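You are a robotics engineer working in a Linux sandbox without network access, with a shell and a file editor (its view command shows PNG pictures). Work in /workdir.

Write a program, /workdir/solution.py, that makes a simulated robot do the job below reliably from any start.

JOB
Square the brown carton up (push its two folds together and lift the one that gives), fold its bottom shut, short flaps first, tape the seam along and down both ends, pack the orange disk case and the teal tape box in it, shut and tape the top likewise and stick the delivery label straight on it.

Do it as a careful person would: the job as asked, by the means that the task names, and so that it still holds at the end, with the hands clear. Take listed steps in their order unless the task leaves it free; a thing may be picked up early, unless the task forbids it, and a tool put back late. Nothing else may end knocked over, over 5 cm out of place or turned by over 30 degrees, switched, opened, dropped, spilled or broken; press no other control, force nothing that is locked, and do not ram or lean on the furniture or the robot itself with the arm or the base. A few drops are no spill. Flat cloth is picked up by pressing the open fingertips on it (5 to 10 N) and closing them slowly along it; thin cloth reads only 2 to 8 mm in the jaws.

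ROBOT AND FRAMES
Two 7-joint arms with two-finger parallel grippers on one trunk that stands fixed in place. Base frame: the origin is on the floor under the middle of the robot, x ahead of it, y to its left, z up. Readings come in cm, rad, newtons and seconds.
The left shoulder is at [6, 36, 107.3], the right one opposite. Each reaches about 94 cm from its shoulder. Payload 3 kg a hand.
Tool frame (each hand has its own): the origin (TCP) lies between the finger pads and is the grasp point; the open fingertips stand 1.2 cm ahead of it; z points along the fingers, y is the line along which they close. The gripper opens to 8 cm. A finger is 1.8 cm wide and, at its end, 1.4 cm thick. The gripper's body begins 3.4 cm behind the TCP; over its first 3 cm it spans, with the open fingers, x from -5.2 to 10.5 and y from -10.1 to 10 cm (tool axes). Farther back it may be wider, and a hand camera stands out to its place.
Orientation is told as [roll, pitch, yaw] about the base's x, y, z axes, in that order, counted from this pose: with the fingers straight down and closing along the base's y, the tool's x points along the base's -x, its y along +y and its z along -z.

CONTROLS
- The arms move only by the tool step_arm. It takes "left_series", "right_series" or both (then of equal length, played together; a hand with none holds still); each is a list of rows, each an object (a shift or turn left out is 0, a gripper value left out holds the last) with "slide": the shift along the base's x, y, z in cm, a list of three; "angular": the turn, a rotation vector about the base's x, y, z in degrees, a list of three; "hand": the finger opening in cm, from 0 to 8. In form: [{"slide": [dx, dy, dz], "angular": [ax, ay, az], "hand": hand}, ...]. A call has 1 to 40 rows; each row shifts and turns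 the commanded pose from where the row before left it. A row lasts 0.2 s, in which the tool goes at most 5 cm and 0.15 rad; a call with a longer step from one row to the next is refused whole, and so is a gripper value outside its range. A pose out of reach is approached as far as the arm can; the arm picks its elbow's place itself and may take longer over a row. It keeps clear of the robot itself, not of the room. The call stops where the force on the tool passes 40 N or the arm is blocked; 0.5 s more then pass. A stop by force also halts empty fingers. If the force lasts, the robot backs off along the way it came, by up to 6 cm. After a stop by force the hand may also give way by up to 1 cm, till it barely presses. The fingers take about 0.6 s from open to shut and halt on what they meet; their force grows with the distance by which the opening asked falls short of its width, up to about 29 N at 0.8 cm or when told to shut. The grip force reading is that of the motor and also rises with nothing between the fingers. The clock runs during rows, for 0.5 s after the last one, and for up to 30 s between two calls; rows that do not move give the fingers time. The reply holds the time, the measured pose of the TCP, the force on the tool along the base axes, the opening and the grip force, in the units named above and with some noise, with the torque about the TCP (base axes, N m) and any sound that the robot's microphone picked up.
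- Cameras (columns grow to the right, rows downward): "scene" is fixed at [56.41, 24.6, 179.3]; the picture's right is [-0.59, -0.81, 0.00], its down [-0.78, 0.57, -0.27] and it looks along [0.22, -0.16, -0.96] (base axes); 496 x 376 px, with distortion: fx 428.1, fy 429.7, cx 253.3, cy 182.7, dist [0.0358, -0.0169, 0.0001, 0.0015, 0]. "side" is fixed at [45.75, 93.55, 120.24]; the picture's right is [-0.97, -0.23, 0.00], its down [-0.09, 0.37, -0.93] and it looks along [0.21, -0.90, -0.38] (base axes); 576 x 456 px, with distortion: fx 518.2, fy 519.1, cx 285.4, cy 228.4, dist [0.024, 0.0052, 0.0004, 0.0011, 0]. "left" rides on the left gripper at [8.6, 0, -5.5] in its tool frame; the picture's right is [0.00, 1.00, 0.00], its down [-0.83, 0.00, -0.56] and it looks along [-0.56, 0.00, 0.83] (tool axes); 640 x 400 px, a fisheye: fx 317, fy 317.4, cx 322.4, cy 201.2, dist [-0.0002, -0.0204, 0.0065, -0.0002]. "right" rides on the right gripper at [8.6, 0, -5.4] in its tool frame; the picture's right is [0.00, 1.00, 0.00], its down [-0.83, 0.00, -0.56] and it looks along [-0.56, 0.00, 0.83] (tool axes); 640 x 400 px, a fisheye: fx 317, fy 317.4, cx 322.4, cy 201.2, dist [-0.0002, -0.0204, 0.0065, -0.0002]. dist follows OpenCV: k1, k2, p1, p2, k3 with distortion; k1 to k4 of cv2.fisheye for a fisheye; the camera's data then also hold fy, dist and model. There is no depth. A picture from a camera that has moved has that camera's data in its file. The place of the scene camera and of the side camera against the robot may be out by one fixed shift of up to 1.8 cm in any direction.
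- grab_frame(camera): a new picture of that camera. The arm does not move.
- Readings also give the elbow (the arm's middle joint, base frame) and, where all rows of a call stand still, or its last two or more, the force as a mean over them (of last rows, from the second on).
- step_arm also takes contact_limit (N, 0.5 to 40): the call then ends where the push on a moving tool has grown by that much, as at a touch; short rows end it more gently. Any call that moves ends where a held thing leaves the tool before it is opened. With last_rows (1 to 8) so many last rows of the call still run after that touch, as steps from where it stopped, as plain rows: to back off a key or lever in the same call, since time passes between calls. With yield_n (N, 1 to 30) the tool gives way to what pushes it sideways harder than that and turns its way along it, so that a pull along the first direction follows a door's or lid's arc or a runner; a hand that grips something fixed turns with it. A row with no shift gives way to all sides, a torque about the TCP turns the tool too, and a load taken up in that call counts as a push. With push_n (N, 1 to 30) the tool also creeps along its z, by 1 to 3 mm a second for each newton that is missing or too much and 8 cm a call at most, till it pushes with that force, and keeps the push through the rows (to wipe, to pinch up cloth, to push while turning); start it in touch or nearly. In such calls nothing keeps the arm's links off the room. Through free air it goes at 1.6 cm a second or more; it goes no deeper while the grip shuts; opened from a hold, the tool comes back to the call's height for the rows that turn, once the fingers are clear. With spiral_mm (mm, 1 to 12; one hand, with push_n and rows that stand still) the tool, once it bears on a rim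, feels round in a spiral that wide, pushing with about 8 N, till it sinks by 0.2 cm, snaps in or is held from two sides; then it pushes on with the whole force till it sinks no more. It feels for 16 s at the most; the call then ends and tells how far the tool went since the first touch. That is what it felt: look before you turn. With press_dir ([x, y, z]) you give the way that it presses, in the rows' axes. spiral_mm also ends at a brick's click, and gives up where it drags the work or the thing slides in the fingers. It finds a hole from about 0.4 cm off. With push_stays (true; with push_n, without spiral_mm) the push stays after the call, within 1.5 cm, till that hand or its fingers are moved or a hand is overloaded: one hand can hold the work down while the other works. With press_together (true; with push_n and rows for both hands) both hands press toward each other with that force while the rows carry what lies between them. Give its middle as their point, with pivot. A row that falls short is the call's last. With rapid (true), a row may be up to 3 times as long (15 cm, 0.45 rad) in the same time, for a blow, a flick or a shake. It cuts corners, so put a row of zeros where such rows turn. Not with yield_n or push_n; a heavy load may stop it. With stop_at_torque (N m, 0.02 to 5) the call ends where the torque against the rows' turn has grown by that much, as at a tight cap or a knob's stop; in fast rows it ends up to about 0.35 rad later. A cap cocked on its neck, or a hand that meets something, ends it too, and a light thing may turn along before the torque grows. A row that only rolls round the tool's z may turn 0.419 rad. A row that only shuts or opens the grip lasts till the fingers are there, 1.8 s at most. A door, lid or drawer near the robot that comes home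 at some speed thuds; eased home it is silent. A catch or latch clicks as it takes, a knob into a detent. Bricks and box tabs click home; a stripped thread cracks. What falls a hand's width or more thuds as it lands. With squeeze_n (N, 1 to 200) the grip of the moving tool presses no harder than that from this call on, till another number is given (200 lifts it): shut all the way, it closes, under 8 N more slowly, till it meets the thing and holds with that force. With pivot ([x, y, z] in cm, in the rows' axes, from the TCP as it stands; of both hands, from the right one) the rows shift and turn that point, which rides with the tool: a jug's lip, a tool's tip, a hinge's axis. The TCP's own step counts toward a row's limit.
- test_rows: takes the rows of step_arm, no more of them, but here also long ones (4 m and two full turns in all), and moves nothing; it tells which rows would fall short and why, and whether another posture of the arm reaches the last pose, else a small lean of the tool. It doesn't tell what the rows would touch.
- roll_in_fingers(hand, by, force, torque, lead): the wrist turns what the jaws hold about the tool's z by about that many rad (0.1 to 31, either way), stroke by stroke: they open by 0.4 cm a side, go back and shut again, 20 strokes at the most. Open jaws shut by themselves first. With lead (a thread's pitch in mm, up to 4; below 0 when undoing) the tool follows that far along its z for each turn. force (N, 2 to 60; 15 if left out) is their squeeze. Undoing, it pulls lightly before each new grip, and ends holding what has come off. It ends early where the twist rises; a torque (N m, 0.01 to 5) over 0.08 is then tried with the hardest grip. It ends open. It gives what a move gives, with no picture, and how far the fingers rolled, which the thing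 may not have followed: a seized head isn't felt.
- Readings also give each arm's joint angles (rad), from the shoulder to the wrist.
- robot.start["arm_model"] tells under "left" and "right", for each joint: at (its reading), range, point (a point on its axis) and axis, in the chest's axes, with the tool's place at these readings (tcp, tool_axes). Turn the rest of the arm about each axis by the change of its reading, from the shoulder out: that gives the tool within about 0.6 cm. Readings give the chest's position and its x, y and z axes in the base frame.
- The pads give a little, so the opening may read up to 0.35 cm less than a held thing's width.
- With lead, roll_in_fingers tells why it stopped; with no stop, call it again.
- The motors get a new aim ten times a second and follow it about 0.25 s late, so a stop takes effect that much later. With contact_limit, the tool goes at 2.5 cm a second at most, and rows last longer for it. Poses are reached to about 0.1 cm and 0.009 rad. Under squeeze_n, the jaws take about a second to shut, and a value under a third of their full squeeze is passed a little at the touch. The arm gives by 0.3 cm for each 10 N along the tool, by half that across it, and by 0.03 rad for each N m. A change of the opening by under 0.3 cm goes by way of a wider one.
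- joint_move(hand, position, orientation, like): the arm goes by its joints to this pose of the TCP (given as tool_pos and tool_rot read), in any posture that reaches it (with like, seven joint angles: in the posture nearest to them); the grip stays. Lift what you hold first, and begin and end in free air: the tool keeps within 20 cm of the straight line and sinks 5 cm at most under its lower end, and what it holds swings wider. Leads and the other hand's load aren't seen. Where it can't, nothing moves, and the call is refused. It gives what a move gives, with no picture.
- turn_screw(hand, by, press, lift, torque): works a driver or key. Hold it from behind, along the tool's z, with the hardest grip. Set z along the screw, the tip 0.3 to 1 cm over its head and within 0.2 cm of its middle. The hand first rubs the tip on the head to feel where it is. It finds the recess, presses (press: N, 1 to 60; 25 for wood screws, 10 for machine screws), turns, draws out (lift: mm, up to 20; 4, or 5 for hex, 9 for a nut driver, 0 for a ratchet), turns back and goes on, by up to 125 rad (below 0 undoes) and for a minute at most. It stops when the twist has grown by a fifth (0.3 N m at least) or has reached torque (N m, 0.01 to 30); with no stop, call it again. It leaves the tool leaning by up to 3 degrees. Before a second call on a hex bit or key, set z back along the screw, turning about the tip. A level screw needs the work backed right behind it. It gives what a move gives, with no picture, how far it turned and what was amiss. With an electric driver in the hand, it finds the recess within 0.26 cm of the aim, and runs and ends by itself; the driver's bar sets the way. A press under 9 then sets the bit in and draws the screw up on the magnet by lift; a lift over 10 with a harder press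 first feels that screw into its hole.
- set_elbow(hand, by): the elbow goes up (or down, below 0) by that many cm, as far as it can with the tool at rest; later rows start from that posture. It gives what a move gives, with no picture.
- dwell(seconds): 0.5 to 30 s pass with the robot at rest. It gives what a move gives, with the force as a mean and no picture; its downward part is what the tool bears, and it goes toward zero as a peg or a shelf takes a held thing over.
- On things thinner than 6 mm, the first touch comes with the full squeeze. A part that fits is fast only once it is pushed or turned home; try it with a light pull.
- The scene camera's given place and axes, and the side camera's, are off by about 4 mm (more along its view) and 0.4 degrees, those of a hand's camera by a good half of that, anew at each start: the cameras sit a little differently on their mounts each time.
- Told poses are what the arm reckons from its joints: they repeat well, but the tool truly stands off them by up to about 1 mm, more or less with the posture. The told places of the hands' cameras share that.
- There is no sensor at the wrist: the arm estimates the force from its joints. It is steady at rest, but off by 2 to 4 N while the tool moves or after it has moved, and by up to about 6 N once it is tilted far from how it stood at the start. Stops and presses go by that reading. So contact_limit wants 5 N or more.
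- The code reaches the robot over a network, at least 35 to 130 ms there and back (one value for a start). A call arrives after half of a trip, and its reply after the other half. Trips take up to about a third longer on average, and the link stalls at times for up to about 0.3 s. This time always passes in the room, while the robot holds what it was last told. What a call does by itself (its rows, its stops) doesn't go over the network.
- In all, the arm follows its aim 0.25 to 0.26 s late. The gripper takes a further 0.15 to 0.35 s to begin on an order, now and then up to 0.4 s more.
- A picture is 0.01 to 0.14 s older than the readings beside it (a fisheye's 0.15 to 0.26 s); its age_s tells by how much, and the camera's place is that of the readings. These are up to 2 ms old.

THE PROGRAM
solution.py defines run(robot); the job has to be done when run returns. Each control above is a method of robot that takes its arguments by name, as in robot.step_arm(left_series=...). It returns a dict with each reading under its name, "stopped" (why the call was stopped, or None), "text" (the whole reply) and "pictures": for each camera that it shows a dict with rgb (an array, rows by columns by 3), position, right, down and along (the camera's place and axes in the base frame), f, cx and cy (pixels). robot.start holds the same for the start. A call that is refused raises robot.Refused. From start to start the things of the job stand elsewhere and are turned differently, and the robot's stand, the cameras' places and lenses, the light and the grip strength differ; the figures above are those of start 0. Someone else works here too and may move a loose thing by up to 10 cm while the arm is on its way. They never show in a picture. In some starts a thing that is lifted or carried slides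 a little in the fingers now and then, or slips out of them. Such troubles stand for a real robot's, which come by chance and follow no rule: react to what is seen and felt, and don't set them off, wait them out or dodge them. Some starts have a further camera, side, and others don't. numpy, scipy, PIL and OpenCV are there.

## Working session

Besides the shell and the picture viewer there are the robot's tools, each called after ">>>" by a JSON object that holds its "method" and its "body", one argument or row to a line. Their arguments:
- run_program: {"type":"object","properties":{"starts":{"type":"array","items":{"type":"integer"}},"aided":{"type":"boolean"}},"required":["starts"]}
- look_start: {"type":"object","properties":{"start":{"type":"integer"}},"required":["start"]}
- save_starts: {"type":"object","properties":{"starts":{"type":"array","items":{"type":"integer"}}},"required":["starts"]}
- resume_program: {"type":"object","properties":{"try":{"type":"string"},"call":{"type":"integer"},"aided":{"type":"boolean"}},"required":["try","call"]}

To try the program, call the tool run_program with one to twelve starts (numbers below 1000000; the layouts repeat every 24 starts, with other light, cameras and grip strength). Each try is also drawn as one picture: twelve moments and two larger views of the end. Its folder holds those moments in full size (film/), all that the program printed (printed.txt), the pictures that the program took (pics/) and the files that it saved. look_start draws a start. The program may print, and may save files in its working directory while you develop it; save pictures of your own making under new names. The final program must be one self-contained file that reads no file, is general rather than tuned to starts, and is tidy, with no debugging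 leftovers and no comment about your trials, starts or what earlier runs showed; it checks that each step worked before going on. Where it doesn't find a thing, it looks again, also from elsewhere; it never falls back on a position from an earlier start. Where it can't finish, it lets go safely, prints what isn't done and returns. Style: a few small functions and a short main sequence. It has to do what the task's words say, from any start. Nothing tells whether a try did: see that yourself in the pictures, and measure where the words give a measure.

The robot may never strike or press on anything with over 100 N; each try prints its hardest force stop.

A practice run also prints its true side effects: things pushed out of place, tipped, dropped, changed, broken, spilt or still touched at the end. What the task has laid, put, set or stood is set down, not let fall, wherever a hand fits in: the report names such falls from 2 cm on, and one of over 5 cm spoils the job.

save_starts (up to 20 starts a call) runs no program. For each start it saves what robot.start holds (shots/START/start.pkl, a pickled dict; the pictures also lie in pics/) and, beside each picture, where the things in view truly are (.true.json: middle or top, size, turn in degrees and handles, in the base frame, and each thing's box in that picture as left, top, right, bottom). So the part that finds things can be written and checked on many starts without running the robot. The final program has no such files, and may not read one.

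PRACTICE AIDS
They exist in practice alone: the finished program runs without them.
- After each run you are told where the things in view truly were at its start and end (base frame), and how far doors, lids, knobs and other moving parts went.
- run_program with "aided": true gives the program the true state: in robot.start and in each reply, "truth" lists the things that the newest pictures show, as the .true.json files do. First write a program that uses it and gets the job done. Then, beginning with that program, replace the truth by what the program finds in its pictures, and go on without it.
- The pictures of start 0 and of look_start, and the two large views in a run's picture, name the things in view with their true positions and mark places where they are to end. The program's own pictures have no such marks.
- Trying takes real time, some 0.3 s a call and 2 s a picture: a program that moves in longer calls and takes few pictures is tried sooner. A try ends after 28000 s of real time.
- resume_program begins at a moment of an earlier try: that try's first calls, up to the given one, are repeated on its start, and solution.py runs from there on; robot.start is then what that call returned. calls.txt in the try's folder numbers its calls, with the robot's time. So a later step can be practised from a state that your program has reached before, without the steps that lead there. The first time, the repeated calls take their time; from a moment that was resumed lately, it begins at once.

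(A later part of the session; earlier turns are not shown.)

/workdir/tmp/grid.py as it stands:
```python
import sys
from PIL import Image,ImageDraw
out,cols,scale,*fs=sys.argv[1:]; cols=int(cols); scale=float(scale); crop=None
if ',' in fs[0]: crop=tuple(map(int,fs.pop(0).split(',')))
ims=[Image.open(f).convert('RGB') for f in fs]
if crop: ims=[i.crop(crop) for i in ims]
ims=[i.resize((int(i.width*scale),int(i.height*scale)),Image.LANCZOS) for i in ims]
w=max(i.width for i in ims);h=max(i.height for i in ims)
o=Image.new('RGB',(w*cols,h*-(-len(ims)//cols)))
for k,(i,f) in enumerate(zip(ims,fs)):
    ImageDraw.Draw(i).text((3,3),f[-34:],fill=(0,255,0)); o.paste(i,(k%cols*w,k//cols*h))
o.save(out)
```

>>> {"method": "run_program", "body": {
  "starts": [62,65,66]
}}

```text
start 62: the program ran to its end; ended at 876 s after 400 calls; force stops 0; side effects: none; picture: runs/075_start62/film.png
truly, at the start (base frame, cm): brown carton middle [70.3, -3.3, 75.2], turned -100.0 degrees; orange disk case middle [57.4, 18.0, 76.7], turned -9.0 degrees; brown carton inside top [66.2, -2.5, 82.8], turned -100.0 degrees; teal tape box middle [70.2, 26.7, 76.2], turned 119.0 degrees; delivery label middle [89.5, 17.5, 82.5], turned -90.0 degrees; brown carton back bottom flap middle [59.2, -16.5, 76.1], turned to 0.0 degrees (shut 90.0, open 0.0); brown carton right bottom flap middle [59.0, -19.5, 75.4], turned to -0.0 degrees (shut 90.0, open 0.0); brown carton back wall middle [67.7, -18.0, 76.1], turned to 178.0 degrees (shut 90.0, open 0.0); brown carton front bottom flap middle [61.8, -1.8, 75.2], turned to 0.0 degrees (shut 90.0, open 0.0); brown carton left bottom flap middle [62.7, 1.1, 75.8], turned to 0.0 degrees (shut 90.0, open 0.0); brown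 carton left wall middle [70.9, -0.3, 75.8], turned to 2.0 degrees (shut 90.0, open 0.0); brown carton back top flap middle [76.2, -19.6, 76.1], turned to 0.0 degrees (shut 90.0, open 0.0); brown carton front top flap middle [78.8, -4.8, 75.2], turned to 0.0 degrees (shut 90.0, open 0.0); brown carton left top flap middle [79.0, -1.8, 75.8], turned to 0.0 degrees (shut 90.0, open 0.0)
truly, at the end (base frame, cm): brown carton middle [65.1, -14.8, 80.0], turned 179.0 degrees; orange disk case middle [64.9, -6.2, 77.0], turned 179.0 degrees; brown carton inside top [65.3, -7.1, 75.8], turned 179.0 degrees; teal tape box middle [64.9, -6.4, 79.9], turned -1.0 degrees; delivery label middle [64.9, -3.7, 85.0], turned -91.0 degrees; brown carton back top flap middle [64.7, -3.3, 84.8], turned to 90.3 degrees (shut 90.0, open 0.0); brown carton front top flap middle [65.2, -11.0, 84.8], turned to 90.4 degrees (shut 90.0, open 0.0); brown carton right top flap middle [58.1, -6.9, 84.0], turned to 95.8 degrees (shut 90.0, open 0.0); brown carton back wall middle [64.7, 0.5, 80.0], turned to 92.6 degrees (shut 90.0, open 0.0); brown carton right wall middle [54.3, -7.0, 80.0], turned to 87.4 degrees (shut 90.0, open 0.0); brown carton left top flap middle [71.9, -7.4, 83.8], turned to 99.6 degrees (shut 90.0, open 0.0); brown carton right bottom flap middle [58.1, -6.9, 75.8], turned to 94.1 degrees (shut 90.0, open 0.0); brown carton back bottom flap middle [64.7, -3.3, 75.2], turned to 90.0 degrees (shut 90.0, open 0.0); brown carton front bottom flap middle [65.2, -11.0, 75.2], turned to 90.0 degrees (shut 90.0, open 0.0); brown carton left wall middle [75.6, -7.3, 80.0], turned to 87.4 degrees (shut 90.0, open 0.0); brown carton left bottom flap middle [71.8, -7.4, 75.6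], turned to 89.9 degrees (shut 90.0, open 0.0)
truly, parts that move: brown carton back bottom flap turns from 90 (shut) to 0 (open) degrees: 0 at the start, 0 to 90.5 on the way, 90 at the end; brown carton right bottom flap turns from 90 (shut) to 0 (open) degrees: -0 at the start, -0 to 164.3 on the way, 94.1 at the end; brown carton back wall turns from 90 (shut) to 0 (open) degrees: 178 at the start, 45 to 178 on the way, 92.6 at the end; brown carton front bottom flap turns from 90 (shut) to 0 (open) degrees: 0 at the start, -1.9 to 90.5 on the way, 90 at the end; brown carton left bottom flap turns from 90 (shut) to 0 (open) degrees: 0 at the start, 0 to 163.5 on the way, 89.9 at the end; brown carton left wall turns from 90 (shut) to 0 (open) degrees: 2 at the start, 2 to 135 on the way, 87.4 at the end; brown carton back top flap turns from 90 (shut) to 0 (open) degrees: 0 at the start, -98.5 to 90.5 on the way, 90.3 at the end; brown carton front top flap turns from 90 (shut) to 0 (open) degrees: 0 at the start, -99.2 to 90.6 on the way, 90.4 at the end

start 65: the program ran to its end; ended at 855 s after 389 calls; force stops 0; side effects: none; picture: runs/075_start65/film.png
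truly, at the start (base frame, cm): brown carton middle [68.8, -5.9, 75.2], turned -74.0 degrees; orange disk case middle [60.8, 19.7, 76.7], turned 65.0 degrees; brown carton inside top [64.8, -7.1, 82.8], turned -74.0 degrees; teal tape box middle [72.9, 20.8, 76.2], turned -98.0 degrees; delivery label middle [87.1, 14.7, 82.5], turned -123.0 degrees; brown carton left bottom flap middle [60.0, -5.3, 75.8], turned to 0.0 degrees (shut 90.0, open 0.0); brown carton front bottom flap middle [60.5, -8.3, 75.2], turned to 0.0 degrees (shut 90.0, open 0.0); brown carton back bottom flap middle [64.7, -22.7, 76.1], turned to 0.0 degrees (shut 90.0, open 0.0); brown carton left wall middle [68.0, -3.0, 75.8], turned to 2.0 degrees (shut 90.0, open 0.0); brown carton right bottom flap middle [66.0, -25.5, 75.4], turned to -0.0 degrees (shut 90.0, open 0.0); brown carton back wall middle [73.0, -20.3, 76.1], turned to 178.0 degrees (shut 90.0, open 0.0); brown carton right wall middle [73.9, -23.2, 75.4], turned to 2.0 degrees (shut 90.0, open 0.0); brown carton left top flap middle [75.9, -0.7, 75.8], turned to 0.0 degrees (shut 90.0, open 0.0); brown carton front top flap middle [77.1, -3.5, 75.2], turned to 0.0 degrees (shut 90.0, open 0.0); brown carton back top flap middle [81.3, -17.8, 76.1], turned to 0.0 degrees (shut 90.0, open 0.0); red tape gun middle [76.6, -39.8, 77.9], turned 8.0 degrees
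truly, at the end (base frame, cm): brown carton middle [64.9, -15.4, 80.0], turned 179.0 degrees; orange disk case middle [64.6, -6.9, 77.1], turned -1.0 degrees; brown carton inside top [65.0, -7.7, 75.8], turned 179.0 degrees; teal tape box middle [64.6, -7.0, 80.0], turned 179.0 degrees; delivery label middle [64.2, -4.2, 85.0], turned -90.0 degrees; brown carton back top flap middle [64.3, -3.8, 84.8], turned to 90.4 degrees (shut 90.0, open 0.0); brown carton front top flap middle [64.9, -11.6, 84.8], turned to 90.4 degrees (shut 90.0, open 0.0); brown carton right top flap middle [57.7, -7.5, 83.9], turned to 98.1 degrees (shut 90.0, open 0.0); brown carton back wall middle [64.4, 0.0, 80.0], turned to 92.6 degrees (shut 90.0, open 0.0); brown carton right wall middle [53.9, -7.6, 80.0], turned to 87.4 degrees (shut 90.0, open 0.0); brown carton left top flap middle [71.6, -7.9, 83.8], turned to 99.5 degrees (shut 90.0, open 0.0); brown carton right bottom flap middle [57.8, -7.5, 75.8], turned to 94.1 degrees (shut 90.0, open 0.0); brown carton back bottom flap middle [64.3, -3.8, 75.2], turned to 90.0 degrees (shut 90.0, open 0.0); brown carton front bottom flap middle [64.9, -11.6, 75.2], turned to 90.0 degrees (shut 90.0, open 0.0); brown carton left wall middle [75.3, -7.8, 80.0], turned to 87.4 degrees (shut 90.0, open 0.0); brown carton left bottom flap middle [71.5, -7.9, 75.9], turned to 94.2 degrees (shut 90.0, open 0.0)
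truly, parts that move: brown carton left bottom flap turns from 90 (shut) to 0 (open) degrees: 0 at the start, 0 to 164.5 on the way, 94.2 at the end; brown carton front bottom flap turns from 90 (shut) to 0 (open) degrees: 0 at the start, -2 to 90.5 on the way, 90 at the end; brown carton back bottom flap turns from 90 (shut) to 0 (open) degrees: 0 at the start, 0 to 90.5 on the way, 90 at the end; brown carton left wall turns from 90 (shut) to 0 (open) degrees: 2 at the start, 2 to 135 on the way, 87.4 at the end; brown carton right bottom flap turns from 90 (shut) to 0 (open) degrees: -0 at the start, -0 to 164.3 on the way, 94.1 at the end; brown carton back wall turns from 90 (shut) to 0 (open) degrees: 178 at the start, 45 to 178 on the way, 92.6 at the end; brown carton right wall turns from 90 (shut) to 0 (open) degrees: 2 at the start, 2 to 135 on the way, 87.4 at the end; brown carton left top flap turns from 90 (shut) to 0 (open) degrees: 0 at the start, -50.7 to 167.5 on the way, 99.5 at the end

start 66: the program ran to its end; ended at 562 s after 189 calls; force stops 1, the hardest at 40 N; side effects: none; picture: runs/075_start66/film.png
truly, at the start (base frame, cm): brown carton middle [65.9, -9.1, 75.2], turned -80.0 degrees; orange disk case middle [74.2, 8.9, 76.7], turned 116.0 degrees; brown carton inside top [61.8, -9.8, 82.8], turned -80.0 degrees; teal tape box middle [68.0, 22.8, 76.2], turned -166.0 degrees; delivery label middle [91.4, 7.6, 82.5], turned -76.0 degrees; brown carton back wall middle [68.6, -23.8, 76.1], turned to 178.0 degrees (shut 90.0, open 0.0); brown carton back bottom flap middle [60.1, -25.4, 76.1], turned to 0.0 degrees (shut 90.0, open 0.0); brown carton right bottom flap middle [61.0, -28.3, 75.4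], turned to -0.0 degrees (shut 90.0, open 0.0); brown carton back top flap middle [77.1, -22.3, 76.1], turned to 0.0 degrees (shut 90.0, open 0.0); brown carton front bottom flap middle [57.4, -10.6, 75.2], turned to 0.0 degrees (shut 90.0, open 0.0); brown carton left wall middle [65.4, -6.1, 75.8], turned to 2.0 degrees (shut 90.0, open 0.0); brown carton left bottom flap middle [57.3, -7.6, 75.8], turned to 0.0 degrees (shut 90.0, open 0.0); brown carton front top flap middle [74.4, -7.5, 75.2], turned to 0.0 degrees (shut 90.0, open 0.0); brown carton left top flap middle [73.5, -4.6, 75.8], turned to 0.0 degrees (shut 90.0, open 0.0); red tape gun middle [87.7, -41.7, 77.9], turned 1.0 degrees; label feeder middle [93.9, 8.2, 78.7], turned -76.0 degrees
truly, at the end (base frame, cm): brown carton middle [65.9, -12.2, 87.4], turned -5.0 degrees; orange disk case middle [64.9, 29.9, 76.7], turned 92.0 degrees; brown carton inside top [66.5, -4.5, 91.6], turned -5.0 degrees; teal tape box middle [65.1, 40.4, 76.2], turned 93.0 degrees; delivery label middle [91.4, 7.6, 82.5], turned -76.0 degrees; brown carton front bottom flap middle [66.1, -9.2, 94.5], turned to 52.7 degrees (shut 90.0, open 0.0); brown carton back bottom flap middle [67.6, 0.0, 94.5], turned to 52.8 degrees (shut 90.0, open 0.0); brown carton left bottom flap middle [60.0, -4.1, 91.3], turned to 97.7 degrees (shut 90.0, open 0.0); brown carton left wall middle [56.2, -3.6, 87.4], turned to 87.4 degrees (shut 90.0, open 0.0); brown carton back wall middle [67.8, 3.0, 87.4], turned to 92.6 degrees (shut 90.0, open 0.0)
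truly, parts that move: brown carton back wall turns from 90 (shut) to 0 (open) degrees: 178 at the start, 45 to 178 on the way, 92.6 at the end; brown carton back bottom flap turns from 90 (shut) to 0 (open) degrees: 0 at the start, 0 to 90.5 on the way, 52.8 at the end; brown carton right bottom flap turns from 90 (shut) to 0 (open) degrees: -0 at the start, -0 to 165.6 on the way, 98.3 at the end; brown carton back top flap turns from 90 (shut) to 0 (open) degrees: 0 at the start, 0 to 1.8 on the way, 1.4 at the end; brown carton front bottom flap turns from 90 (shut) to 0 (open) degrees: 0 at the start, -2 to 90.5 on the way, 52.7 at the end; brown carton left wall turns from 90 (shut) to 0 (open) degrees: 2 at the start, 2 to 135 on the way, 87.4 at the end; brown carton left bottom flap turns from 90 (shut) to 0 (open) degrees: 0 at the start, 0 to 164.5 on the way, 97.7 at the end; brown carton front top flap turns from 90 (shut) to 0 (open) degrees: 0 at the start, 0 to 1.6 on the way, 1.1 at the end
tape_seam: stopped in row 22 (left hand): the force on the tool passed its limit at 40 N (the readings are from after the stop); the commanded pose is now the measured one
   at #130 ['tape_seam:739', 'run_tape:700', 'roll:688', 'move:152']
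Stopped: the tape gun is not to be seen. Not done: tape the bottom, pack the case and the tape box, fold the top shut, tape the top, stick the label on.
   at #187 ['tape:960', 'put_gun_away:914', 'lay_gun_flat:900']
```

```bash
cd /workdir && sed -n '/^#11[6-9]/,/^#14[0-9]/p' runs/075_start66/moves.txt | cut -c1-230; grep -E "^#13[0-5] " runs/075_start66/texts.txt | cut -c1-200; grep -n -A60 "GUN" runs/075_start66/looks.txt | grep -vE "^\d*-? +GUN_" | grep -v "     " | tail -14
```

```text
#117 take:500 t283.6 | l p[51.97 30.0 109.03] F[-0.2 0.8 0.5] o8.01 g0 | r p[84.02 -43.47 83.22] F[-1.0 -0.2 -0.8] o8.01 g0  
#118 last_look:433 t284.6 | l p[52.0 29.97 109.02] F[0.0 0.2 0.9] o8.01 g0 | r p[83.99 -43.52 83.12] F[-1.3 -0.1 -1.4] o8.01 g0  
#120 take:502 t287.8 | l p[51.99 29.97 109.03] F[-0.7 0.0 0.6] o8.01 g0 | r p[83.97 -43.51 78.02] F[0.7 0.0 -1.3] o8.01 g0  
#121 take:503 t289.9 | l p[52.01 29.96 109.02] F[0.1 -0.6 0.4] o8.01 g0 | r p[83.95 -43.49 78.0] F[-0.6 0.1 0.1] o2.19 g21  
#122 take_gun:732 t291.2 | l p[52.03 29.95 109.01] F[-0.3 0.1 -0.5] o8.01 g0 | r p[83.89 -43.44 88.07] F[-0.5 0.3 -6.7] o2.19 g20  
#123 tape_seam:737 t292.8 | l p[52.02 29.97 109.01] F[-0.7 1.2 0.3] o8.01 g0 | r p[69.9 -39.72 90.03] F[0.0 -0.4 -6.1] o2.19 g21  
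#124 hold_shut:656 t295.9 | l p[59.24 -4.03 99.07] F[0.2 0.6 0.2] o8.01 g0 | r p[69.92 -39.68 89.99] F[0.6 -1.7 -4.9] o2.19 g21  
#125 hold_shut:659 t298.0 | l p[59.17 -4.12 97.96] F[-0.6 0.4 -0.1] o7.4 g0 | r p[69.92 -39.69 89.99] F[-0.4 -0.8 -6.4] o2.19 g21  
#126 hold_shut:659 t299.2 | l p[59.19 -4.05 97.29] F[-0.7 0.0 2.7] o6.0 g0 | r p[69.92 -39.68 90.0] F[-0.4 -0.6 -5.1] o2.19 g21  
#127 hold_shut:659 t300.5 | l p[59.18 -4.09 96.28] F[-1.0 0.8 5.9] o4.79 g0 | r p[69.92 -39.69 90.0] F[-0.2 -0.1 -4.9] o2.19 g21  
#128 hold_shut:659 t302.1 | l p[59.18 -4.08 95.11] F[0.1 0.2 7.2] o3.94 g0 | r p[69.91 -39.69 90.0] F[0.3 0.3 -5.5] o2.19 g21  
#129 hold_shut:660 t303.8 | l p[59.2 -4.1 93.7] F[-2.0 0.5 12.9] o3.84 g0 | r p[69.9 -39.68 90.02] F[0.1 0.8 -4.8] o2.19 g21  
#130 run_tape:700 t308.6 | l p[59.19 -4.04 93.94] F[0.7 -0.9 7.3] o4.13 g0 | r p[75.08 -26.21 106.36] F[1.0 1.4 -4.3] o0.0 g17  stopped in row 22 (left hand): the force on the tool passed its limit at 40 N (the readings are from a
#131 back_off:524 t311.1 | l p[59.18 -4.06 93.9] F[-1.1 -1.0 6.2] o3.96 g2 | r p[75.11 -26.17 109.32] F[2.6 2.4 -3.7] o0.0 g16  
#132 back_off:524 t313.4 | l p[59.16 -4.06 106.73] F[-0.2 0.0 -0.4] o3.86 g0 | r p[75.13 -26.17 109.31] F[2.3 1.8 -4.4] o0.0 g16  
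#133 make_room:178 t315.9 | l p[52.02 29.96 108.73] F[0.8 0.4 1.0] o3.86 g0 | r p[75.12 -26.18 109.34] F[0.0 1.2 -4.5] o0.0 g17  
#134 take_pictures:416 t321.3 | l p[51.99 29.95 108.71] F[-0.3 -0.1 0.7] o3.86 g0 | r p[79.74 -51.33 98.94] F[-2.0 1.1 -1.4] o7.96 g0  
#135 take_pictures:417 t322.3 | l p[52.0 29.95 108.7] F[-0.4 0.0 0.7] o3.86 g0 | r p[79.72 -51.32 98.91] F[-2.0 1.1 -1.7] o7.96 g0  
#137 take_pictures:416 t324.9 | l p[51.99 29.98 108.7] F[-1.3 1.3 0.4] o3.86 g0 | r p[75.48 -42.43 99.06] F[-1.4 -0.2 -1.1] o7.96 g0  
#138 take_pictures:417 t325.9 | l p[51.99 29.96 108.7] F[-1.1 0.4 0.6] o3.86 g0 | r p[75.5 -42.45 99.08] F[-0.8 0.0 -1.2] o7.96 g0  
#140 overview:467 t334.8 | l p[46.09 22.89 112.71] F[-0.7 0.2 0.0] o7.97 g0 | r p[46.02 -31.02 112.98] F[-1.5 -1.4 -0.9] o7.96 g0  
#130 time_s: 308.6
#131 time_s: 311.1
#132 time_s: 313.4
#133 time_s: 315.9
#134 time_s: 321.3
#135 time_s: 322.3
21-14 #100 BOTTOM_HALF 67.0 -4.4 -6 s0.64  
23-15 #109 BOTTOM_AJAR 67.0 -4.8 -5 s0.65  
25:16 #116 GUN 83.0 -43.6 2 s0.58  
30:17 #119 GUN 83.3 -43.4 2 s0.54  
31:18 #139 GUN 74.0 -31.4 97 s0.07  
36:19 #143 GUN 71.1 -14.9 -45 s0.17  
41:20 #150 GUN 74.3 -31.3 98 s0.07  
46:21 #154 GUN 70.7 -22.5 6 s0.18  
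51:22 #161 GUN 74.4 -31.3 99 s0.08  
56:23 #165 GUN 80.0 -10.1 -114 s0.18  
61:24 #172 GUN 74.2 -31.2 99 s0.07  
66:25 #176 GUN 80.0 -10.0 -114 s0.18  
71:26 #183 GUN 74.3 -31.2 99 s0.08  
76:27 #187 GUN 80.0 -10.1 -114 s0.17  grep: warning: stray \ before d
```

View /workdir/runs/075_start66/film.png

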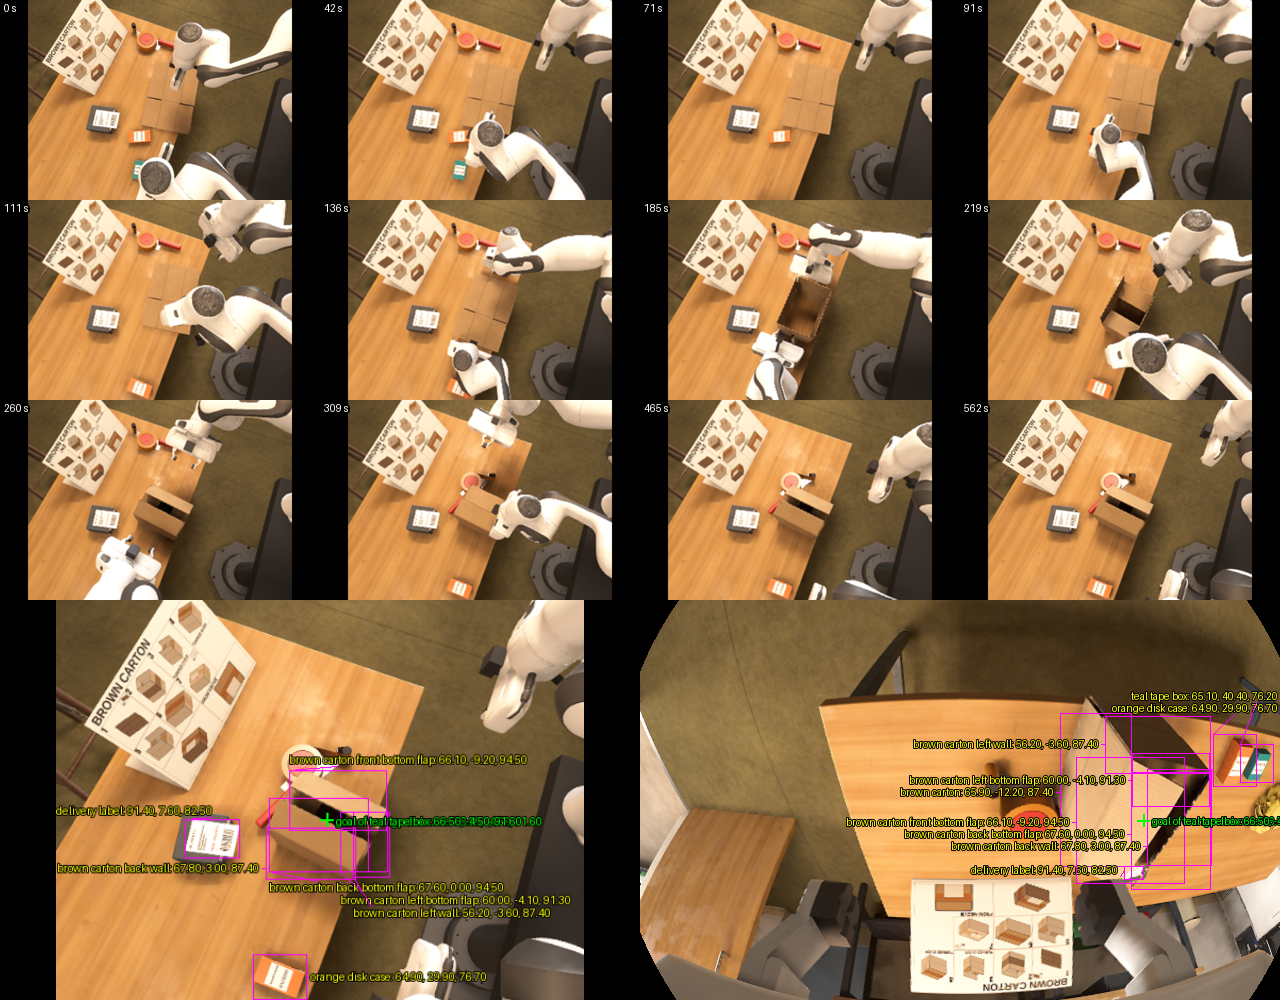

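```bash
cd /workdir && sed -n '/^#130 /,/^#131 /p' runs/075_start66/texts.txt | cut -c1-400; cat runs/063_start66/printed.txt runs/063_start65/printed.txt; ls runs/075_start66/pics | grep -E "_(scene|side)" | head; ls runs/075_start66/film; python3 tmp/grid.py tmp/o.png 2 1 runs/075_start66/film/09_309s.png runs/075_start66/film/11_562s.png
```

```text
#130 time_s: 308.6
left_tool_pos: [59.19, -4.04, 93.94]
left_tool_rot: [0.0, -0.259, -0.091]
left_contact_force: [0.7, -0.9, 7.3]
left_wrist_torque: [0.11, 0.01, 0.03]
left_opening: 4.13
left_grip_force: 0.1
left_joint angles: [-1.52, -0.759, 2.072, 1.881, 0.759, 0.749, 0.129]
left_elbow: [12.0, 11.0, 127.49]
right_tool_pos: [75.08, -26.21, 106.36]
right_tool_rot: [0.787, 1.332, -0.862]
right_contact_force: [1.0, 1.4, -4.3]
right_wrist_torque: [0.06, -0.05, 0.16]
right_opening: 0.0
right_grip_force: 16.6
right_joint angles: [0.257, 0.646, -0.539, 1.581, 1.639, 1.73, 0.799]
right_elbow: [30.9, -33.82, 128.3]
right joints allow a turn about the tool's z of: [1.222, -4.363]
chest position: [0.01, 0.0, 107.29]
chest axes: [[1.0, 0.0, 0.0], [0.0, 1.0, 0.0], [0.0, 0.0, 1.0]]
stops so far: 1, the hardest at 40 N
stopped in row 22 (left hand): the force on the tool passed its limit at 40 N (the readings are from after the stop); the commanded pose is now the measured one
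#131 time_s: 311.1
tape_seam: stopped in row 1 (right hand): the held thing left the tool; the commanded pose is now the measured one
tape_seam: stopped in row 6 (left hand): the force on the tool passed its limit at 42 N (the readings are from after the stop); the commanded pose is now the measured one
tape_seam: stopped in row 6 (left hand): the force on the tool passed its limit at 41 N (the readings are from after the stop); the commanded pose is now the measured one
Stopped: the seam is not taped from end to end. Not done: tape the top, stick the label on.
tape_seam: stopped in row 6 (left hand): the force on the tool passed its limit at 42 N (the readings are from after the stop); the commanded pose is now the measured one
Stopped: the seam is not taped from end to end. Not done: tape the bottom, pack the case and the tape box, fold the top shut, tape the top, stick the label on.
000_scene.json
000_scene.png
000_side.json
000_side.png
00_0s.png
01_42s.png
02_71s.png
03_91s.png
04_111s.png
05_136s.png
06_185s.png
07_219s.png
08_260s.png
09_309s.png
10_465s.png
11_562s.png
```

View /workdir/tmp/o.png

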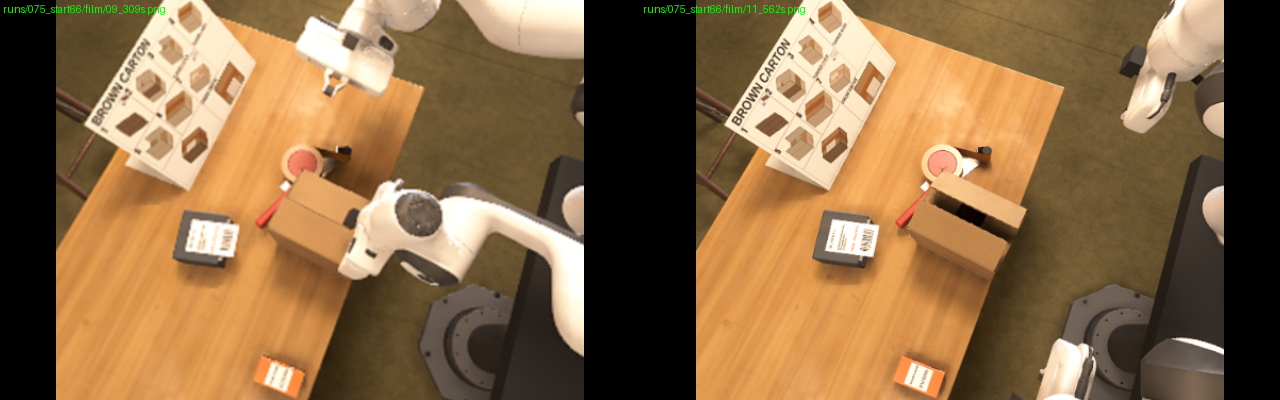

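```bash
cd /workdir && cat src/a_base.py src/b_see.py src/c_steps.py src/d_main.py > solution.py; cp solution.py tmp/final_v2.py
```

```text
(no output)
```

>>> {"method": "run_program", "body": {
  "starts": [72,73,74,75,76,77,78,79,80,81,82,83]
}}

```text
start 72: the program ran to its end; ended at 856 s after 395 calls; force stops 0; side effects: none; picture: runs/076_start72/film.png
truly, at the start (base frame, cm): brown carton middle [73.2, 9.9, 75.2], turned -125.0 degrees; orange disk case middle [58.1, 30.1, 76.7], turned 95.0 degrees; brown carton inside top [69.7, 12.3, 82.8], turned -125.0 degrees; teal tape box middle [72.7, 38.5, 76.2], turned -149.0 degrees; delivery label middle [89.5, 28.2, 82.5], turned -103.0 degrees; brown carton right bottom flap middle [56.1, -0.2, 75.4], turned to -0.0 degrees (shut 90.0, open 0.0); brown carton back bottom flap middle [57.5, 2.5, 76.1], turned to 0.0 degrees (shut 90.0, open 0.0); brown carton back wall middle [64.6, -2.4, 76.1], turned to 178.0 degrees (shut 90.0, open 0.0); brown carton back top flap middle [71.7, -7.4, 76.1], turned to 0.0 degrees (shut 90.0, open 0.0); brown carton left bottom flap middle [68.1, 17.1, 75.8], turned to 0.0 degrees (shut 90.0, open 0.0); brown carton front bottom flap middle [66.1, 14.8, 75.2], turned to 0.0 degrees (shut 90.0, open 0.0)
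truly, at the end (base frame, cm): brown carton middle [65.5, -5.3, 80.0], turned 179.0 degrees; orange disk case middle [65.3, 3.4, 77.2], turned -1.0 degrees; brown carton inside top [65.7, 2.4, 75.8], turned 179.0 degrees; teal tape box middle [65.3, 3.3, 80.1], turned 179.0 degrees; delivery label middle [65.3, 6.0, 85.0], turned -91.0 degrees; brown carton back top flap middle [65.1, 6.2, 84.8], turned to 90.3 degrees (shut 90.0, open 0.0); brown carton front top flap middle [65.6, -1.5, 84.8], turned to 90.4 degrees (shut 90.0, open 0.0); brown carton right top flap middle [58.5, 2.7, 84.0], turned to 96.1 degrees (shut 90.0, open 0.0); brown carton back wall middle [65.2, 10.1, 80.0], turned to 92.6 degrees (shut 90.0, open 0.0); brown carton right wall middle [54.7, 2.6, 80.0], turned to 87.4 degrees (shut 90.0, open 0.0); brown carton left top flap middle [72.3, 2.1, 83.8], turned to 98.9 degrees (shut 90.0, open 0.0); brown carton right bottom flap middle [58.5, 2.7, 75.9], turned to 94.4 degrees (shut 90.0, open 0.0); brown carton back bottom flap middle [65.1, 6.2, 75.2], turned to 90.0 degrees (shut 90.0, open 0.0); brown carton front bottom flap middle [65.6, -1.5, 75.2], turned to 90.0 degrees (shut 90.0, open 0.0); brown carton left wall middle [76.0, 2.2, 80.0], turned to 87.4 degrees (shut 90.0, open 0.0); brown carton left bottom flap middle [72.2, 2.1, 75.5], turned to 89.7 degrees (shut 90.0, open 0.0)
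truly, parts that move: brown carton right bottom flap turns from 90 (shut) to 0 (open) degrees: -0 at the start, -0 to 165.1 on the way, 94.4 at the end; brown carton back bottom flap turns from 90 (shut) to 0 (open) degrees: 0 at the start, 0 to 90.5 on the way, 90 at the end; brown carton back wall turns from 90 (shut) to 0 (open) degrees: 178 at the start, 45 to 178 on the way, 92.6 at the end; brown carton back top flap turns from 90 (shut) to 0 (open) degrees: 0 at the start, -98.7 to 90.5 on the way, 90.3 at the end; brown carton left bottom flap turns from 90 (shut) to 0 (open) degrees: 0 at the start, 0 to 163 on the way, 89.7 at the end; brown carton front bottom flap turns from 90 (shut) to 0 (open) degrees: 0 at the start, -2 to 90.5 on the way, 90 at the end; brown carton left wall turns from 90 (shut) to 0 (open) degrees: 2 at the start, 2 to 135 on the way, 87.4 at the end; brown carton right top flap turns from 90 (shut) to 0 (open) degrees: -0 at the start, -52.1 to 162.1 on the way, 96.1 at the end

start 73: the program ran to its end; ended at 683 s after 319 calls; force stops 0; side effects: none; picture: runs/076_start73/film.png
truly, at the start (base frame, cm): brown carton middle [70.5, 6.5, 75.2], turned -90.0 degrees; orange disk case middle [57.6, 32.0, 76.7], turned -157.0 degrees; brown carton inside top [66.3, 6.5, 82.8], turned -90.0 degrees; teal tape box middle [69.7, 31.3, 76.2], turned 49.0 degrees; delivery label middle [89.5, 27.5, 82.5], turned -90.0 degrees; brown carton back bottom flap middle [61.9, -8.5, 76.1], turned to 0.0 degrees (shut 90.0, open 0.0); brown carton right bottom flap middle [62.3, -11.5, 75.4], turned to -0.0 degrees (shut 90.0, open 0.0); brown carton back wall middle [70.5, -8.5, 76.1], turned to 178.0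 degrees (shut 90.0, open 0.0); brown carton front bottom flap middle [61.9, 6.5, 75.2], turned to 0.0 degrees (shut 90.0, open 0.0); brown carton left bottom flap middle [62.3, 9.5, 75.8], turned to 0.0 degrees (shut 90.0, open 0.0); brown carton back top flap middle [79.1, -8.5, 76.1], turned to 0.0 degrees (shut 90.0, open 0.0); red tape gun middle [75.4, -28.6, 77.9], turned 2.0 degrees; brown carton left wall middle [70.5, 9.5, 75.8], turned to 2.0 degrees (shut 90.0, open 0.0); brown carton front top flap middle [79.1, 6.5, 75.2], turned to 0.0 degrees (shut 90.0, open 0.0); brown carton left top flap middle [78.7, 9.5, 75.8], turned to 0.0 degrees (shut 90.0, open 0.0)
truly, at the end (base frame, cm): brown carton middle [65.8, -7.7, 80.0], turned 179.0 degrees; orange disk case middle [61.9, 47.8, 77.7], turned -115.0 degrees; brown carton inside top [65.9, 0.0, 75.8], turned 179.0 degrees; teal tape box middle [59.9, 41.1, 76.2], turned 76.0 degrees; delivery label middle [89.5, 27.5, 82.5], turned -90.0 degrees; brown carton back top flap middle [65.3, 10.6, 87.3], turned to -49.0 degrees (shut 90.0, open 0.0); brown carton right top flap middle [53.3, 0.0, 87.9], turned to -23.6 degrees (shut 90.0, open 0.0); brown carton front top flap middle [65.8, -10.5, 87.3], turned to -48.5 degrees (shut 90.0, open 0.0); brown carton right wall middle [54.9, 0.1, 80.0], turned to 87.4 degrees (shut 90.0, open 0.0); brown carton back wall middle [65.3, 7.7, 80.0], turned to 92.6 degrees (shut 90.0, open 0.0)
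truly, parts that move: brown carton back bottom flap turns from 90 (shut) to 0 (open) degrees: 0 at the start, 0 to 90.5 on the way, 90.4 at the end; brown carton right bottom flap turns from 90 (shut) to 0 (open) degrees: -0 at the start, -0 to 163.1 on the way, 93.8 at the end; brown carton back wall turns from 90 (shut) to 0 (open) degrees: 178 at the start, 45 to 178 on the way, 92.6 at the end; brown carton front bottom flap turns from 90 (shut) to 0 (open) degrees: 0 at the start, -2 to 90.5 on the way, 90.4 at the end; brown carton left bottom flap turns from 90 (shut) to 0 (open) degrees: 0 at the start, 0 to 163.6 on the way, 94.2 at the end; brown carton back top flap turns from 90 (shut) to 0 (open) degrees: 0 at the start, -98.9 to 1 on the way, -49 at the end; brown carton left wall turns from 90 (shut) to 0 (open) degrees: 2 at the start, 2 to 135 on the way, 87.4 at the end; brown carton front top flap turns from 90 (shut) to 0 (open) degrees: 0 at the start, -98.1 to 1.7 on the way, -48.5 at the end
tape_seam: stopped in row 1 (right hand): the held thing left the tool; the commanded pose is now the measured one
put_in: stopped in row 13 (left hand): the held thing left the tool; the commanded pose is now the measured one
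Stopped: the orange disk case is not to be seen. Not done: pack the case and the tape box, fold the top shut, tape the top, stick the label on.

start 74: the program ran to its end; ended at 844 s after 384 calls; force stops 0; side effects: none; picture: runs/076_start74/film.png
truly, at the start (base frame, cm): brown carton middle [74.7, -11.5, 75.2], turned -109.0 degrees; orange disk case middle [68.5, 14.1, 76.7], turned 100.0 degrees; brown carton inside top [70.7, -10.1, 82.8], turned -109.0 degrees; teal tape box middle [80.3, 10.9, 76.2], turned -23.0 degrees; delivery label middle [92.0, 9.9, 82.5], turned -120.0 degrees; brown carton right bottom flap middle [61.2, -25.9, 75.4], turned to -0.0 degrees (shut 90.0, open 0.0); brown carton back bottom flap middle [61.8, -22.9, 76.1], turned to 0.0 degrees (shut 90.0, open 0.0); brown carton back wall middle [69.9, -25.7, 76.1], turned to 178.0 degrees (shut 90.0, open 0.0); red tape gun middle [70.9, -48.3, 77.9], turned 14.0 degrees; brown carton left bottom flap middle [67.9, -6.0, 75.8], turned to 0.0 degrees (shut 90.0, open 0.0); brown carton back top flap middle [78.1, -28.4, 76.1], turned to 0.0 degrees (shut 90.0, open 0.0); brown carton front bottom flap middle [66.5, -8.7, 75.2], turned to 0.0 degrees (shut 90.0, open 0.0); brown carton left wall middle [75.7, -8.6, 75.8], turned to 2.0 degrees (shut 90.0, open 0.0); brown carton front top flap middle [82.9, -14.2, 75.2], turned to 0.0 degrees (shut 90.0, open 0.0); label feeder middle [94.3, 8.6, 78.7], turned -120.0 degrees; brown carton left top flap middle [83.5, -11.2, 75.8], turned to 0.0 degrees (shut 90.0, open 0.0)
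truly, at the end (base frame, cm): brown carton middle [66.6, -14.9, 80.0], turned -178.0 degrees; orange disk case middle [66.0, -6.2, 77.2], turned 1.0 degrees; brown carton inside top [66.4, -7.2, 75.8], turned -178.0 degrees; teal tape box middle [65.9, -6.4, 80.1], turned -179.0 degrees; delivery label middle [65.8, -3.5, 85.0], turned -88.0 degrees; brown carton back top flap middle [65.6, -3.4, 84.8], turned to 90.4 degrees (shut 90.0, open 0.0); brown carton front top flap middle [66.5, -11.1, 84.8], turned to 90.4 degrees (shut 90.0, open 0.0); brown carton right top flap middle [59.1, -7.3, 83.9], turned to 97.5 degrees (shut 90.0, open 0.0); brown carton back wall middle [65.5, 0.4, 80.0], turned to 92.6 degrees (shut 90.0, open 0.0); brown carton right wall middle [55.4, -7.5, 80.0], turned to 87.4 degrees (shut 90.0, open 0.0); brown carton left top flap middle [73.0, -7.2, 83.8], turned to 99.5 degrees (shut 90.0, open 0.0); brown carton right bottom flap middle [59.2, -7.3, 75.9], turned to 94.9 degrees (shut 90.0, open 0.0); brown carton back bottom flap middle [65.6, -3.4, 75.2], turned to 90.0 degrees (shut 90.0, open 0.0); brown carton front bottom flap middle [66.5, -11.1, 75.2], turned to 90.0 degrees (shut 90.0, open 0.0); brown carton left wall middle [76.7, -6.9, 80.0], turned to 87.4 degrees (shut 90.0, open 0.0); brown carton left bottom flap middle [72.9, -7.2, 75.5], turned to 89.7 degrees (shut 90.0, open 0.0)
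truly, parts that move: brown carton right bottom flap turns from 90 (shut) to 0 (open) degrees: -0 at the start, -0 to 165.9 on the way, 94.9 at the end; brown carton back bottom flap turns from 90 (shut) to 0 (open) degrees: 0 at the start, 0 to 90.5 on the way, 90 at the end; brown carton back wall turns from 90 (shut) to 0 (open) degrees: 178 at the start, 45 to 178 on the way, 92.6 at the end; brown carton left bottom flap turns from 90 (shut) to 0 (open) degrees: 0 at the start, 0 to 163.7 on the way, 89.7 at the end; brown carton back top flap turns from 90 (shut) to 0 (open) degrees: 0 at the start, -98.8 to 90.5 on the way, 90.4 at the end; brown carton front bottom flap turns from 90 (shut) to 0 (open) degrees: 0 at the start, -2 to 90.5 on the way, 90 at the end; brown carton left wall turns from 90 (shut) to 0 (open) degrees: 2 at the start, 2 to 135 on the way, 87.4 at the end; brown carton front top flap turns from 90 (shut) to 0 (open) degrees: 0 at the start, -98.3 to 90.6 on the way, 90.4 at the end

start 75: the program ran to its end; ended at 894 s after 398 calls; force stops 0; side effects: none; picture: runs/076_start75/film.png
truly, at the start (base frame, cm): brown carton middle [67.8, -18.3, 75.2], turned -69.0 degrees; orange disk case middle [62.8, 6.3, 76.7], turned -111.0 degrees; brown carton inside top [63.9, -19.8, 82.8], turned -69.0 degrees; teal tape box middle [78.0, 5.2, 76.2], turned -174.0 degrees; delivery label middle [87.1, 7.2, 82.5], turned -87.0 degrees; brown carton back bottom flap middle [65.2, -35.4, 76.1], turned to 0.0 degrees (shut 90.0, open 0.0); brown carton right bottom flap middle [66.7, -38.1, 75.4], turned to -0.0 degrees (shut 90.0, open 0.0); brown carton front bottom flap middle [59.8, -21.5, 75.2], turned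 to 0.0 degrees (shut 90.0, open 0.0); brown carton left bottom flap middle [59.0, -18.5, 75.8], turned to 0.0 degrees (shut 90.0, open 0.0); brown carton back wall middle [73.3, -32.3, 76.1], turned to 178.0 degrees (shut 90.0, open 0.0); brown carton right wall middle [74.4, -35.1, 75.4], turned to 2.0 degrees (shut 90.0, open 0.0); brown carton left wall middle [66.7, -15.5, 75.8], turned to 2.0 degrees (shut 90.0, open 0.0); brown carton back top flap middle [81.3, -29.1, 76.1], turned to 0.0 degrees (shut 90.0, open 0.0); brown carton right top flap middle [82.0, -32.1, 75.4], turned to -0.0 degrees (shut 90.0, open 0.0); brown carton front top flap middle [75.8, -15.2, 75.2], turned to 0.0 degrees (shut 90.0, open 0.0); brown carton left top flap middle [74.4, -12.5, 75.8], turned to 0.0 degrees (shut 90.0, open 0.0)
truly, at the end (base frame, cm): brown carton middle [67.2, -14.6, 80.0], turned -179.0 degrees; orange disk case middle [66.7, -6.0, 77.2], turned -179.0 degrees; brown carton inside top [67.0, -6.9, 75.8], turned -179.0 degrees; teal tape box middle [66.6, -6.0, 80.1], turned 1.0 degrees; delivery label middle [66.5, -3.3, 85.0], turned -89.0 degrees; brown carton back top flap middle [66.3, -3.1, 84.8], turned to 90.4 degrees (shut 90.0, open 0.0); brown carton front top flap middle [67.1, -10.8, 84.8], turned to 90.4 degrees (shut 90.0, open 0.0); brown carton right top flap middle [59.8, -6.9, 83.8], turned to 99.1 degrees (shut 90.0, open 0.0); brown carton back wall middle [66.2, 0.7, 80.0], turned to 92.6 degrees (shut 90.0, open 0.0); brown carton right wall middle [56.0, -7.1, 80.0], turned to 87.4 degrees (shut 90.0, open 0.0); brown carton left top flap middle [73.6, -6.9, 83.9], turned to 97.0 degrees (shut 90.0, open 0.0); brown carton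 right bottom flap middle [59.8, -6.9, 75.8], turned to 94.1 degrees (shut 90.0, open 0.0); brown carton back bottom flap middle [66.3, -3.1, 75.2], turned to 90.0 degrees (shut 90.0, open 0.0); brown carton front bottom flap middle [67.1, -10.8, 75.2], turned to 90.0 degrees (shut 90.0, open 0.0); brown carton left wall middle [77.4, -6.7, 80.0], turned to 87.4 degrees (shut 90.0, open 0.0); brown carton left bottom flap middle [73.5, -6.9, 75.5], turned to 89.7 degrees (shut 90.0, open 0.0)
truly, parts that move: brown carton back bottom flap turns from 90 (shut) to 0 (open) degrees: 0 at the start, 0 to 90.5 on the way, 90 at the end; brown carton right bottom flap turns from 90 (shut) to 0 (open) degrees: -0 at the start, -0 to 164.5 on the way, 94.1 at the end; brown carton front bottom flap turns from 90 (shut) to 0 (open) degrees: 0 at the start, -2 to 90.5 on the way, 90 at the end; brown carton left bottom flap turns from 90 (shut) to 0 (open) degrees: 0 at the start, 0 to 161.3 on the way, 89.7 at the end; brown carton back wall turns from 90 (shut) to 0 (open) degrees: 178 at the start, 45 to 178 on the way, 92.6 at the end; brown carton right wall turns from 90 (shut) to 0 (open) degrees: 2 at the start, 2 to 135 on the way, 87.4 at the end; brown carton left wall turns from 90 (shut) to 0 (open) degrees: 2 at the start, 2 to 135 on the way, 87.4 at the end; brown carton back top flap turns from 90 (shut) to 0 (open) degrees: 0 at the start, -98.1 to 90.5 on the way, 90.4 at the end
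slide: the fingertips met nothing

start 76: the program ran to its end; ended at 1005 s after 409 calls; force stops 5, the hardest at 47 N; side effects: none; picture: runs/076_start76/film.png
truly, at the start (base frame, cm): brown carton middle [70.3, -12.7, 75.2], turned -62.0 degrees; orange disk case middle [61.5, 6.6, 76.7], turned 76.0 degrees; brown carton inside top [66.6, -14.7, 82.8], turned -62.0 degrees; teal tape box middle [65.2, 16.6, 76.2], turned -12.0 degrees; delivery label middle [87.0, 8.3, 82.5], turned -77.0 degrees; brown carton left bottom flap middle [61.6, -13.9, 75.8], turned to 0.0 degrees (shut 90.0, open 0.0); brown carton front bottom flap middle [62.7, -16.8, 75.2], turned to 0.0 degrees (shut 90.0, open 0.0); brown carton back bottom flap middle [69.7, -30.0, 76.1], turned to 0.0 degrees (shut 90.0, open 0.0); brown carton left wall middle [68.9, -10.1, 75.8], turned to 2.0 degrees (shut 90.0, open 0.0); brown carton back wall middle [77.4, -26.0, 76.1], turned to 178.0 degrees (shut 90.0, open 0.0); brown carton left top flap middle [76.2, -6.2, 75.8], turned to 0.0 degrees (shut 90.0, open 0.0); brown carton front top flap middle [77.9, -8.7, 75.2], turned to 0.0 degrees (shut 90.0, open 0.0); red tape gun middle [70.0, -46.7, 77.9], turned 1.0 degrees; brown carton back top flap middle [85.0, -21.9, 76.1], turned to 0.0 degrees (shut 90.0, open 0.0); brown carton right top flap middle [86.1, -24.8, 75.4], turned to -0.0 degrees (shut 90.0, open 0.0)
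truly, at the end (base frame, cm): brown carton middle [66.6, -15.4, 80.0], turned -176.0 degrees; orange disk case middle [65.8, -6.8, 77.1], turned 4.0 degrees; brown carton inside top [66.1, -7.7, 75.8], turned -176.0 degrees; teal tape box middle [66.0, -6.8, 80.0], turned -176.0 degrees; delivery label middle [87.0, 8.3, 82.5], turned -77.0 degrees; brown carton front top flap middle [66.4, -12.5, 87.3], turned to 48.7 degrees (shut 90.0, open 0.0); brown carton left top flap middle [72.7, -7.5, 83.7], turned to 100.9 degrees (shut 90.0, open 0.0); brown carton back top flap middle [65.2, -3.0, 87.3], turned to 48.6 degrees (shut 90.0, open 0.0); brown carton left wall middle [76.5, -7.0, 80.0], turned to 87.4 degrees (shut 90.0, open 0.0); red tape gun middle [84.0, -18.2, 77.7], turned 23.0 degrees; brown carton right top flap middle [58.9, -8.1, 84.0], turned to 96.0 degrees (shut 90.0, open 0.0); brown carton left bottom flap middle [72.7, -7.5, 75.9], turned to 94.7 degrees (shut 90.0, open 0.0); brown carton front bottom flap middle [66.4, -11.6, 75.2], turned to 90.2 degrees (shut 90.0, open 0.0); brown carton back wall middle [65.0, -0.1, 80.0], turned to 92.6 degrees (shut 90.0, open 0.0); brown carton right wall middle [55.1, -8.5, 80.0], turned to 87.4 degrees (shut 90.0, open 0.0); brown carton back bottom flap middle [65.2, -3.9, 75.2], turned to 90.0 degrees (shut 90.0, open 0.0)
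truly, parts that move: brown carton left bottom flap turns from 90 (shut) to 0 (open) degrees: 0 at the start, 0 to 164.9 on the way, 94.7 at the end; brown carton front bottom flap turns from 90 (shut) to 0 (open) degrees: 0 at the start, -2 to 90.5 on the way, 90.2 at the end; brown carton back bottom flap turns from 90 (shut) to 0 (open) degrees: 0 at the start, 0 to 90.5 on the way, 90 at the end; brown carton left wall turns from 90 (shut) to 0 (open) degrees: 2 at the start, 2 to 135 on the way, 87.4 at the end; brown carton back wall turns from 90 (shut) to 0 (open) degrees: 178 at the start, 45 to 178 on the way, 92.6 at the end; brown carton left top flap turns from 90 (shut) to 0 (open) degrees: 0 at the start, -47.9 to 169.7 on the way, 100.9 at the end; brown carton front top flap turns from 90 (shut) to 0 (open) degrees: 0 at the start, -98.3 to 90.3 on the way, 48.7 at the end; brown carton back top flap turns from 90 (shut) to 0 (open) degrees: 0 at the start, -98.5 to 90.5 on the way, 48.6 at the end
tape_seam: stopped in row 17 (right hand): the held thing left the tool; the commanded pose is now the measured one
roll_gun: stopped in row 7 (right hand): the force on the tool passed its limit at 40 N (the readings are from after the stop); the commanded pose is now the measured one
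roll_gun: stopped in row 7 (right hand): the force on the tool passed its limit at 40 N (the readings are from after the stop); the commanded pose is now the measured one
roll_gun: stopped in row 7 (right hand): the force on the tool passed its limit at 47 N (the readings are from after the stop); the commanded pose is now the measured one
roll_gun: stopped in row 7 (right hand): the force on the tool passed its limit at 40 N (the readings are from after the stop); the commanded pose is now the measured one
roll_gun: stopped in row 7 (right hand): the force on the tool passed its limit at 40 N (the readings are from after the stop); the commanded pose is now the measured one
Stopped: the tape gun would not lie flat. Not done: tape the top, stick the label on.

start 77: the program ran to its end; ended at 904 s after 398 calls; force stops 0; side effects: none; picture: runs/076_start77/film.png
truly, at the start (base frame, cm): brown carton middle [65.8, -7.1, 75.2], turned -60.0 degrees; orange disk case middle [59.6, 12.2, 76.7], turned -75.0 degrees; brown carton inside top [62.1, -9.2, 82.8], turned -60.0 degrees; teal tape box middle [80.8, 11.1, 76.2], turned 7.0 degrees; delivery label middle [90.1, 17.7, 82.5], turned -79.0 degrees; brown carton back bottom flap middle [65.9, -24.4, 76.1], turned to 0.0 degrees (shut 90.0, open 0.0); brown carton right bottom flap middle [67.8, -26.8, 75.4], turned to -0.0 degrees (shut 90.0, open 0.0); brown carton back wall middle [73.3, -20.0, 76.1], turned to 178.0 degrees (shut 90.0, open 0.0); brown carton right wall middle [74.9, -22.6, 75.4], turned to 2.0 degrees (shut 90.0, open 0.0); red tape gun middle [79.4, -37.2, 77.9], turned 11.0 degrees; brown carton front bottom flap middle [58.3, -11.5, 75.2], turned to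 0.0 degrees (shut 90.0, open 0.0); brown carton left bottom flap middle [57.1, -8.7, 75.8], turned to 0.0 degrees (shut 90.0, open 0.0); brown carton back top flap middle [80.8, -15.6, 76.1], turned to 0.0 degrees (shut 90.0, open 0.0); brown carton left wall middle [64.2, -4.5, 75.8], turned to 2.0 degrees (shut 90.0, open 0.0); brown carton front top flap middle [73.2, -2.7, 75.2], turned to 0.0 degrees (shut 90.0, open 0.0); brown carton left top flap middle [71.3, -0.3, 75.8], turned to 0.0 degrees (shut 90.0, open 0.0)
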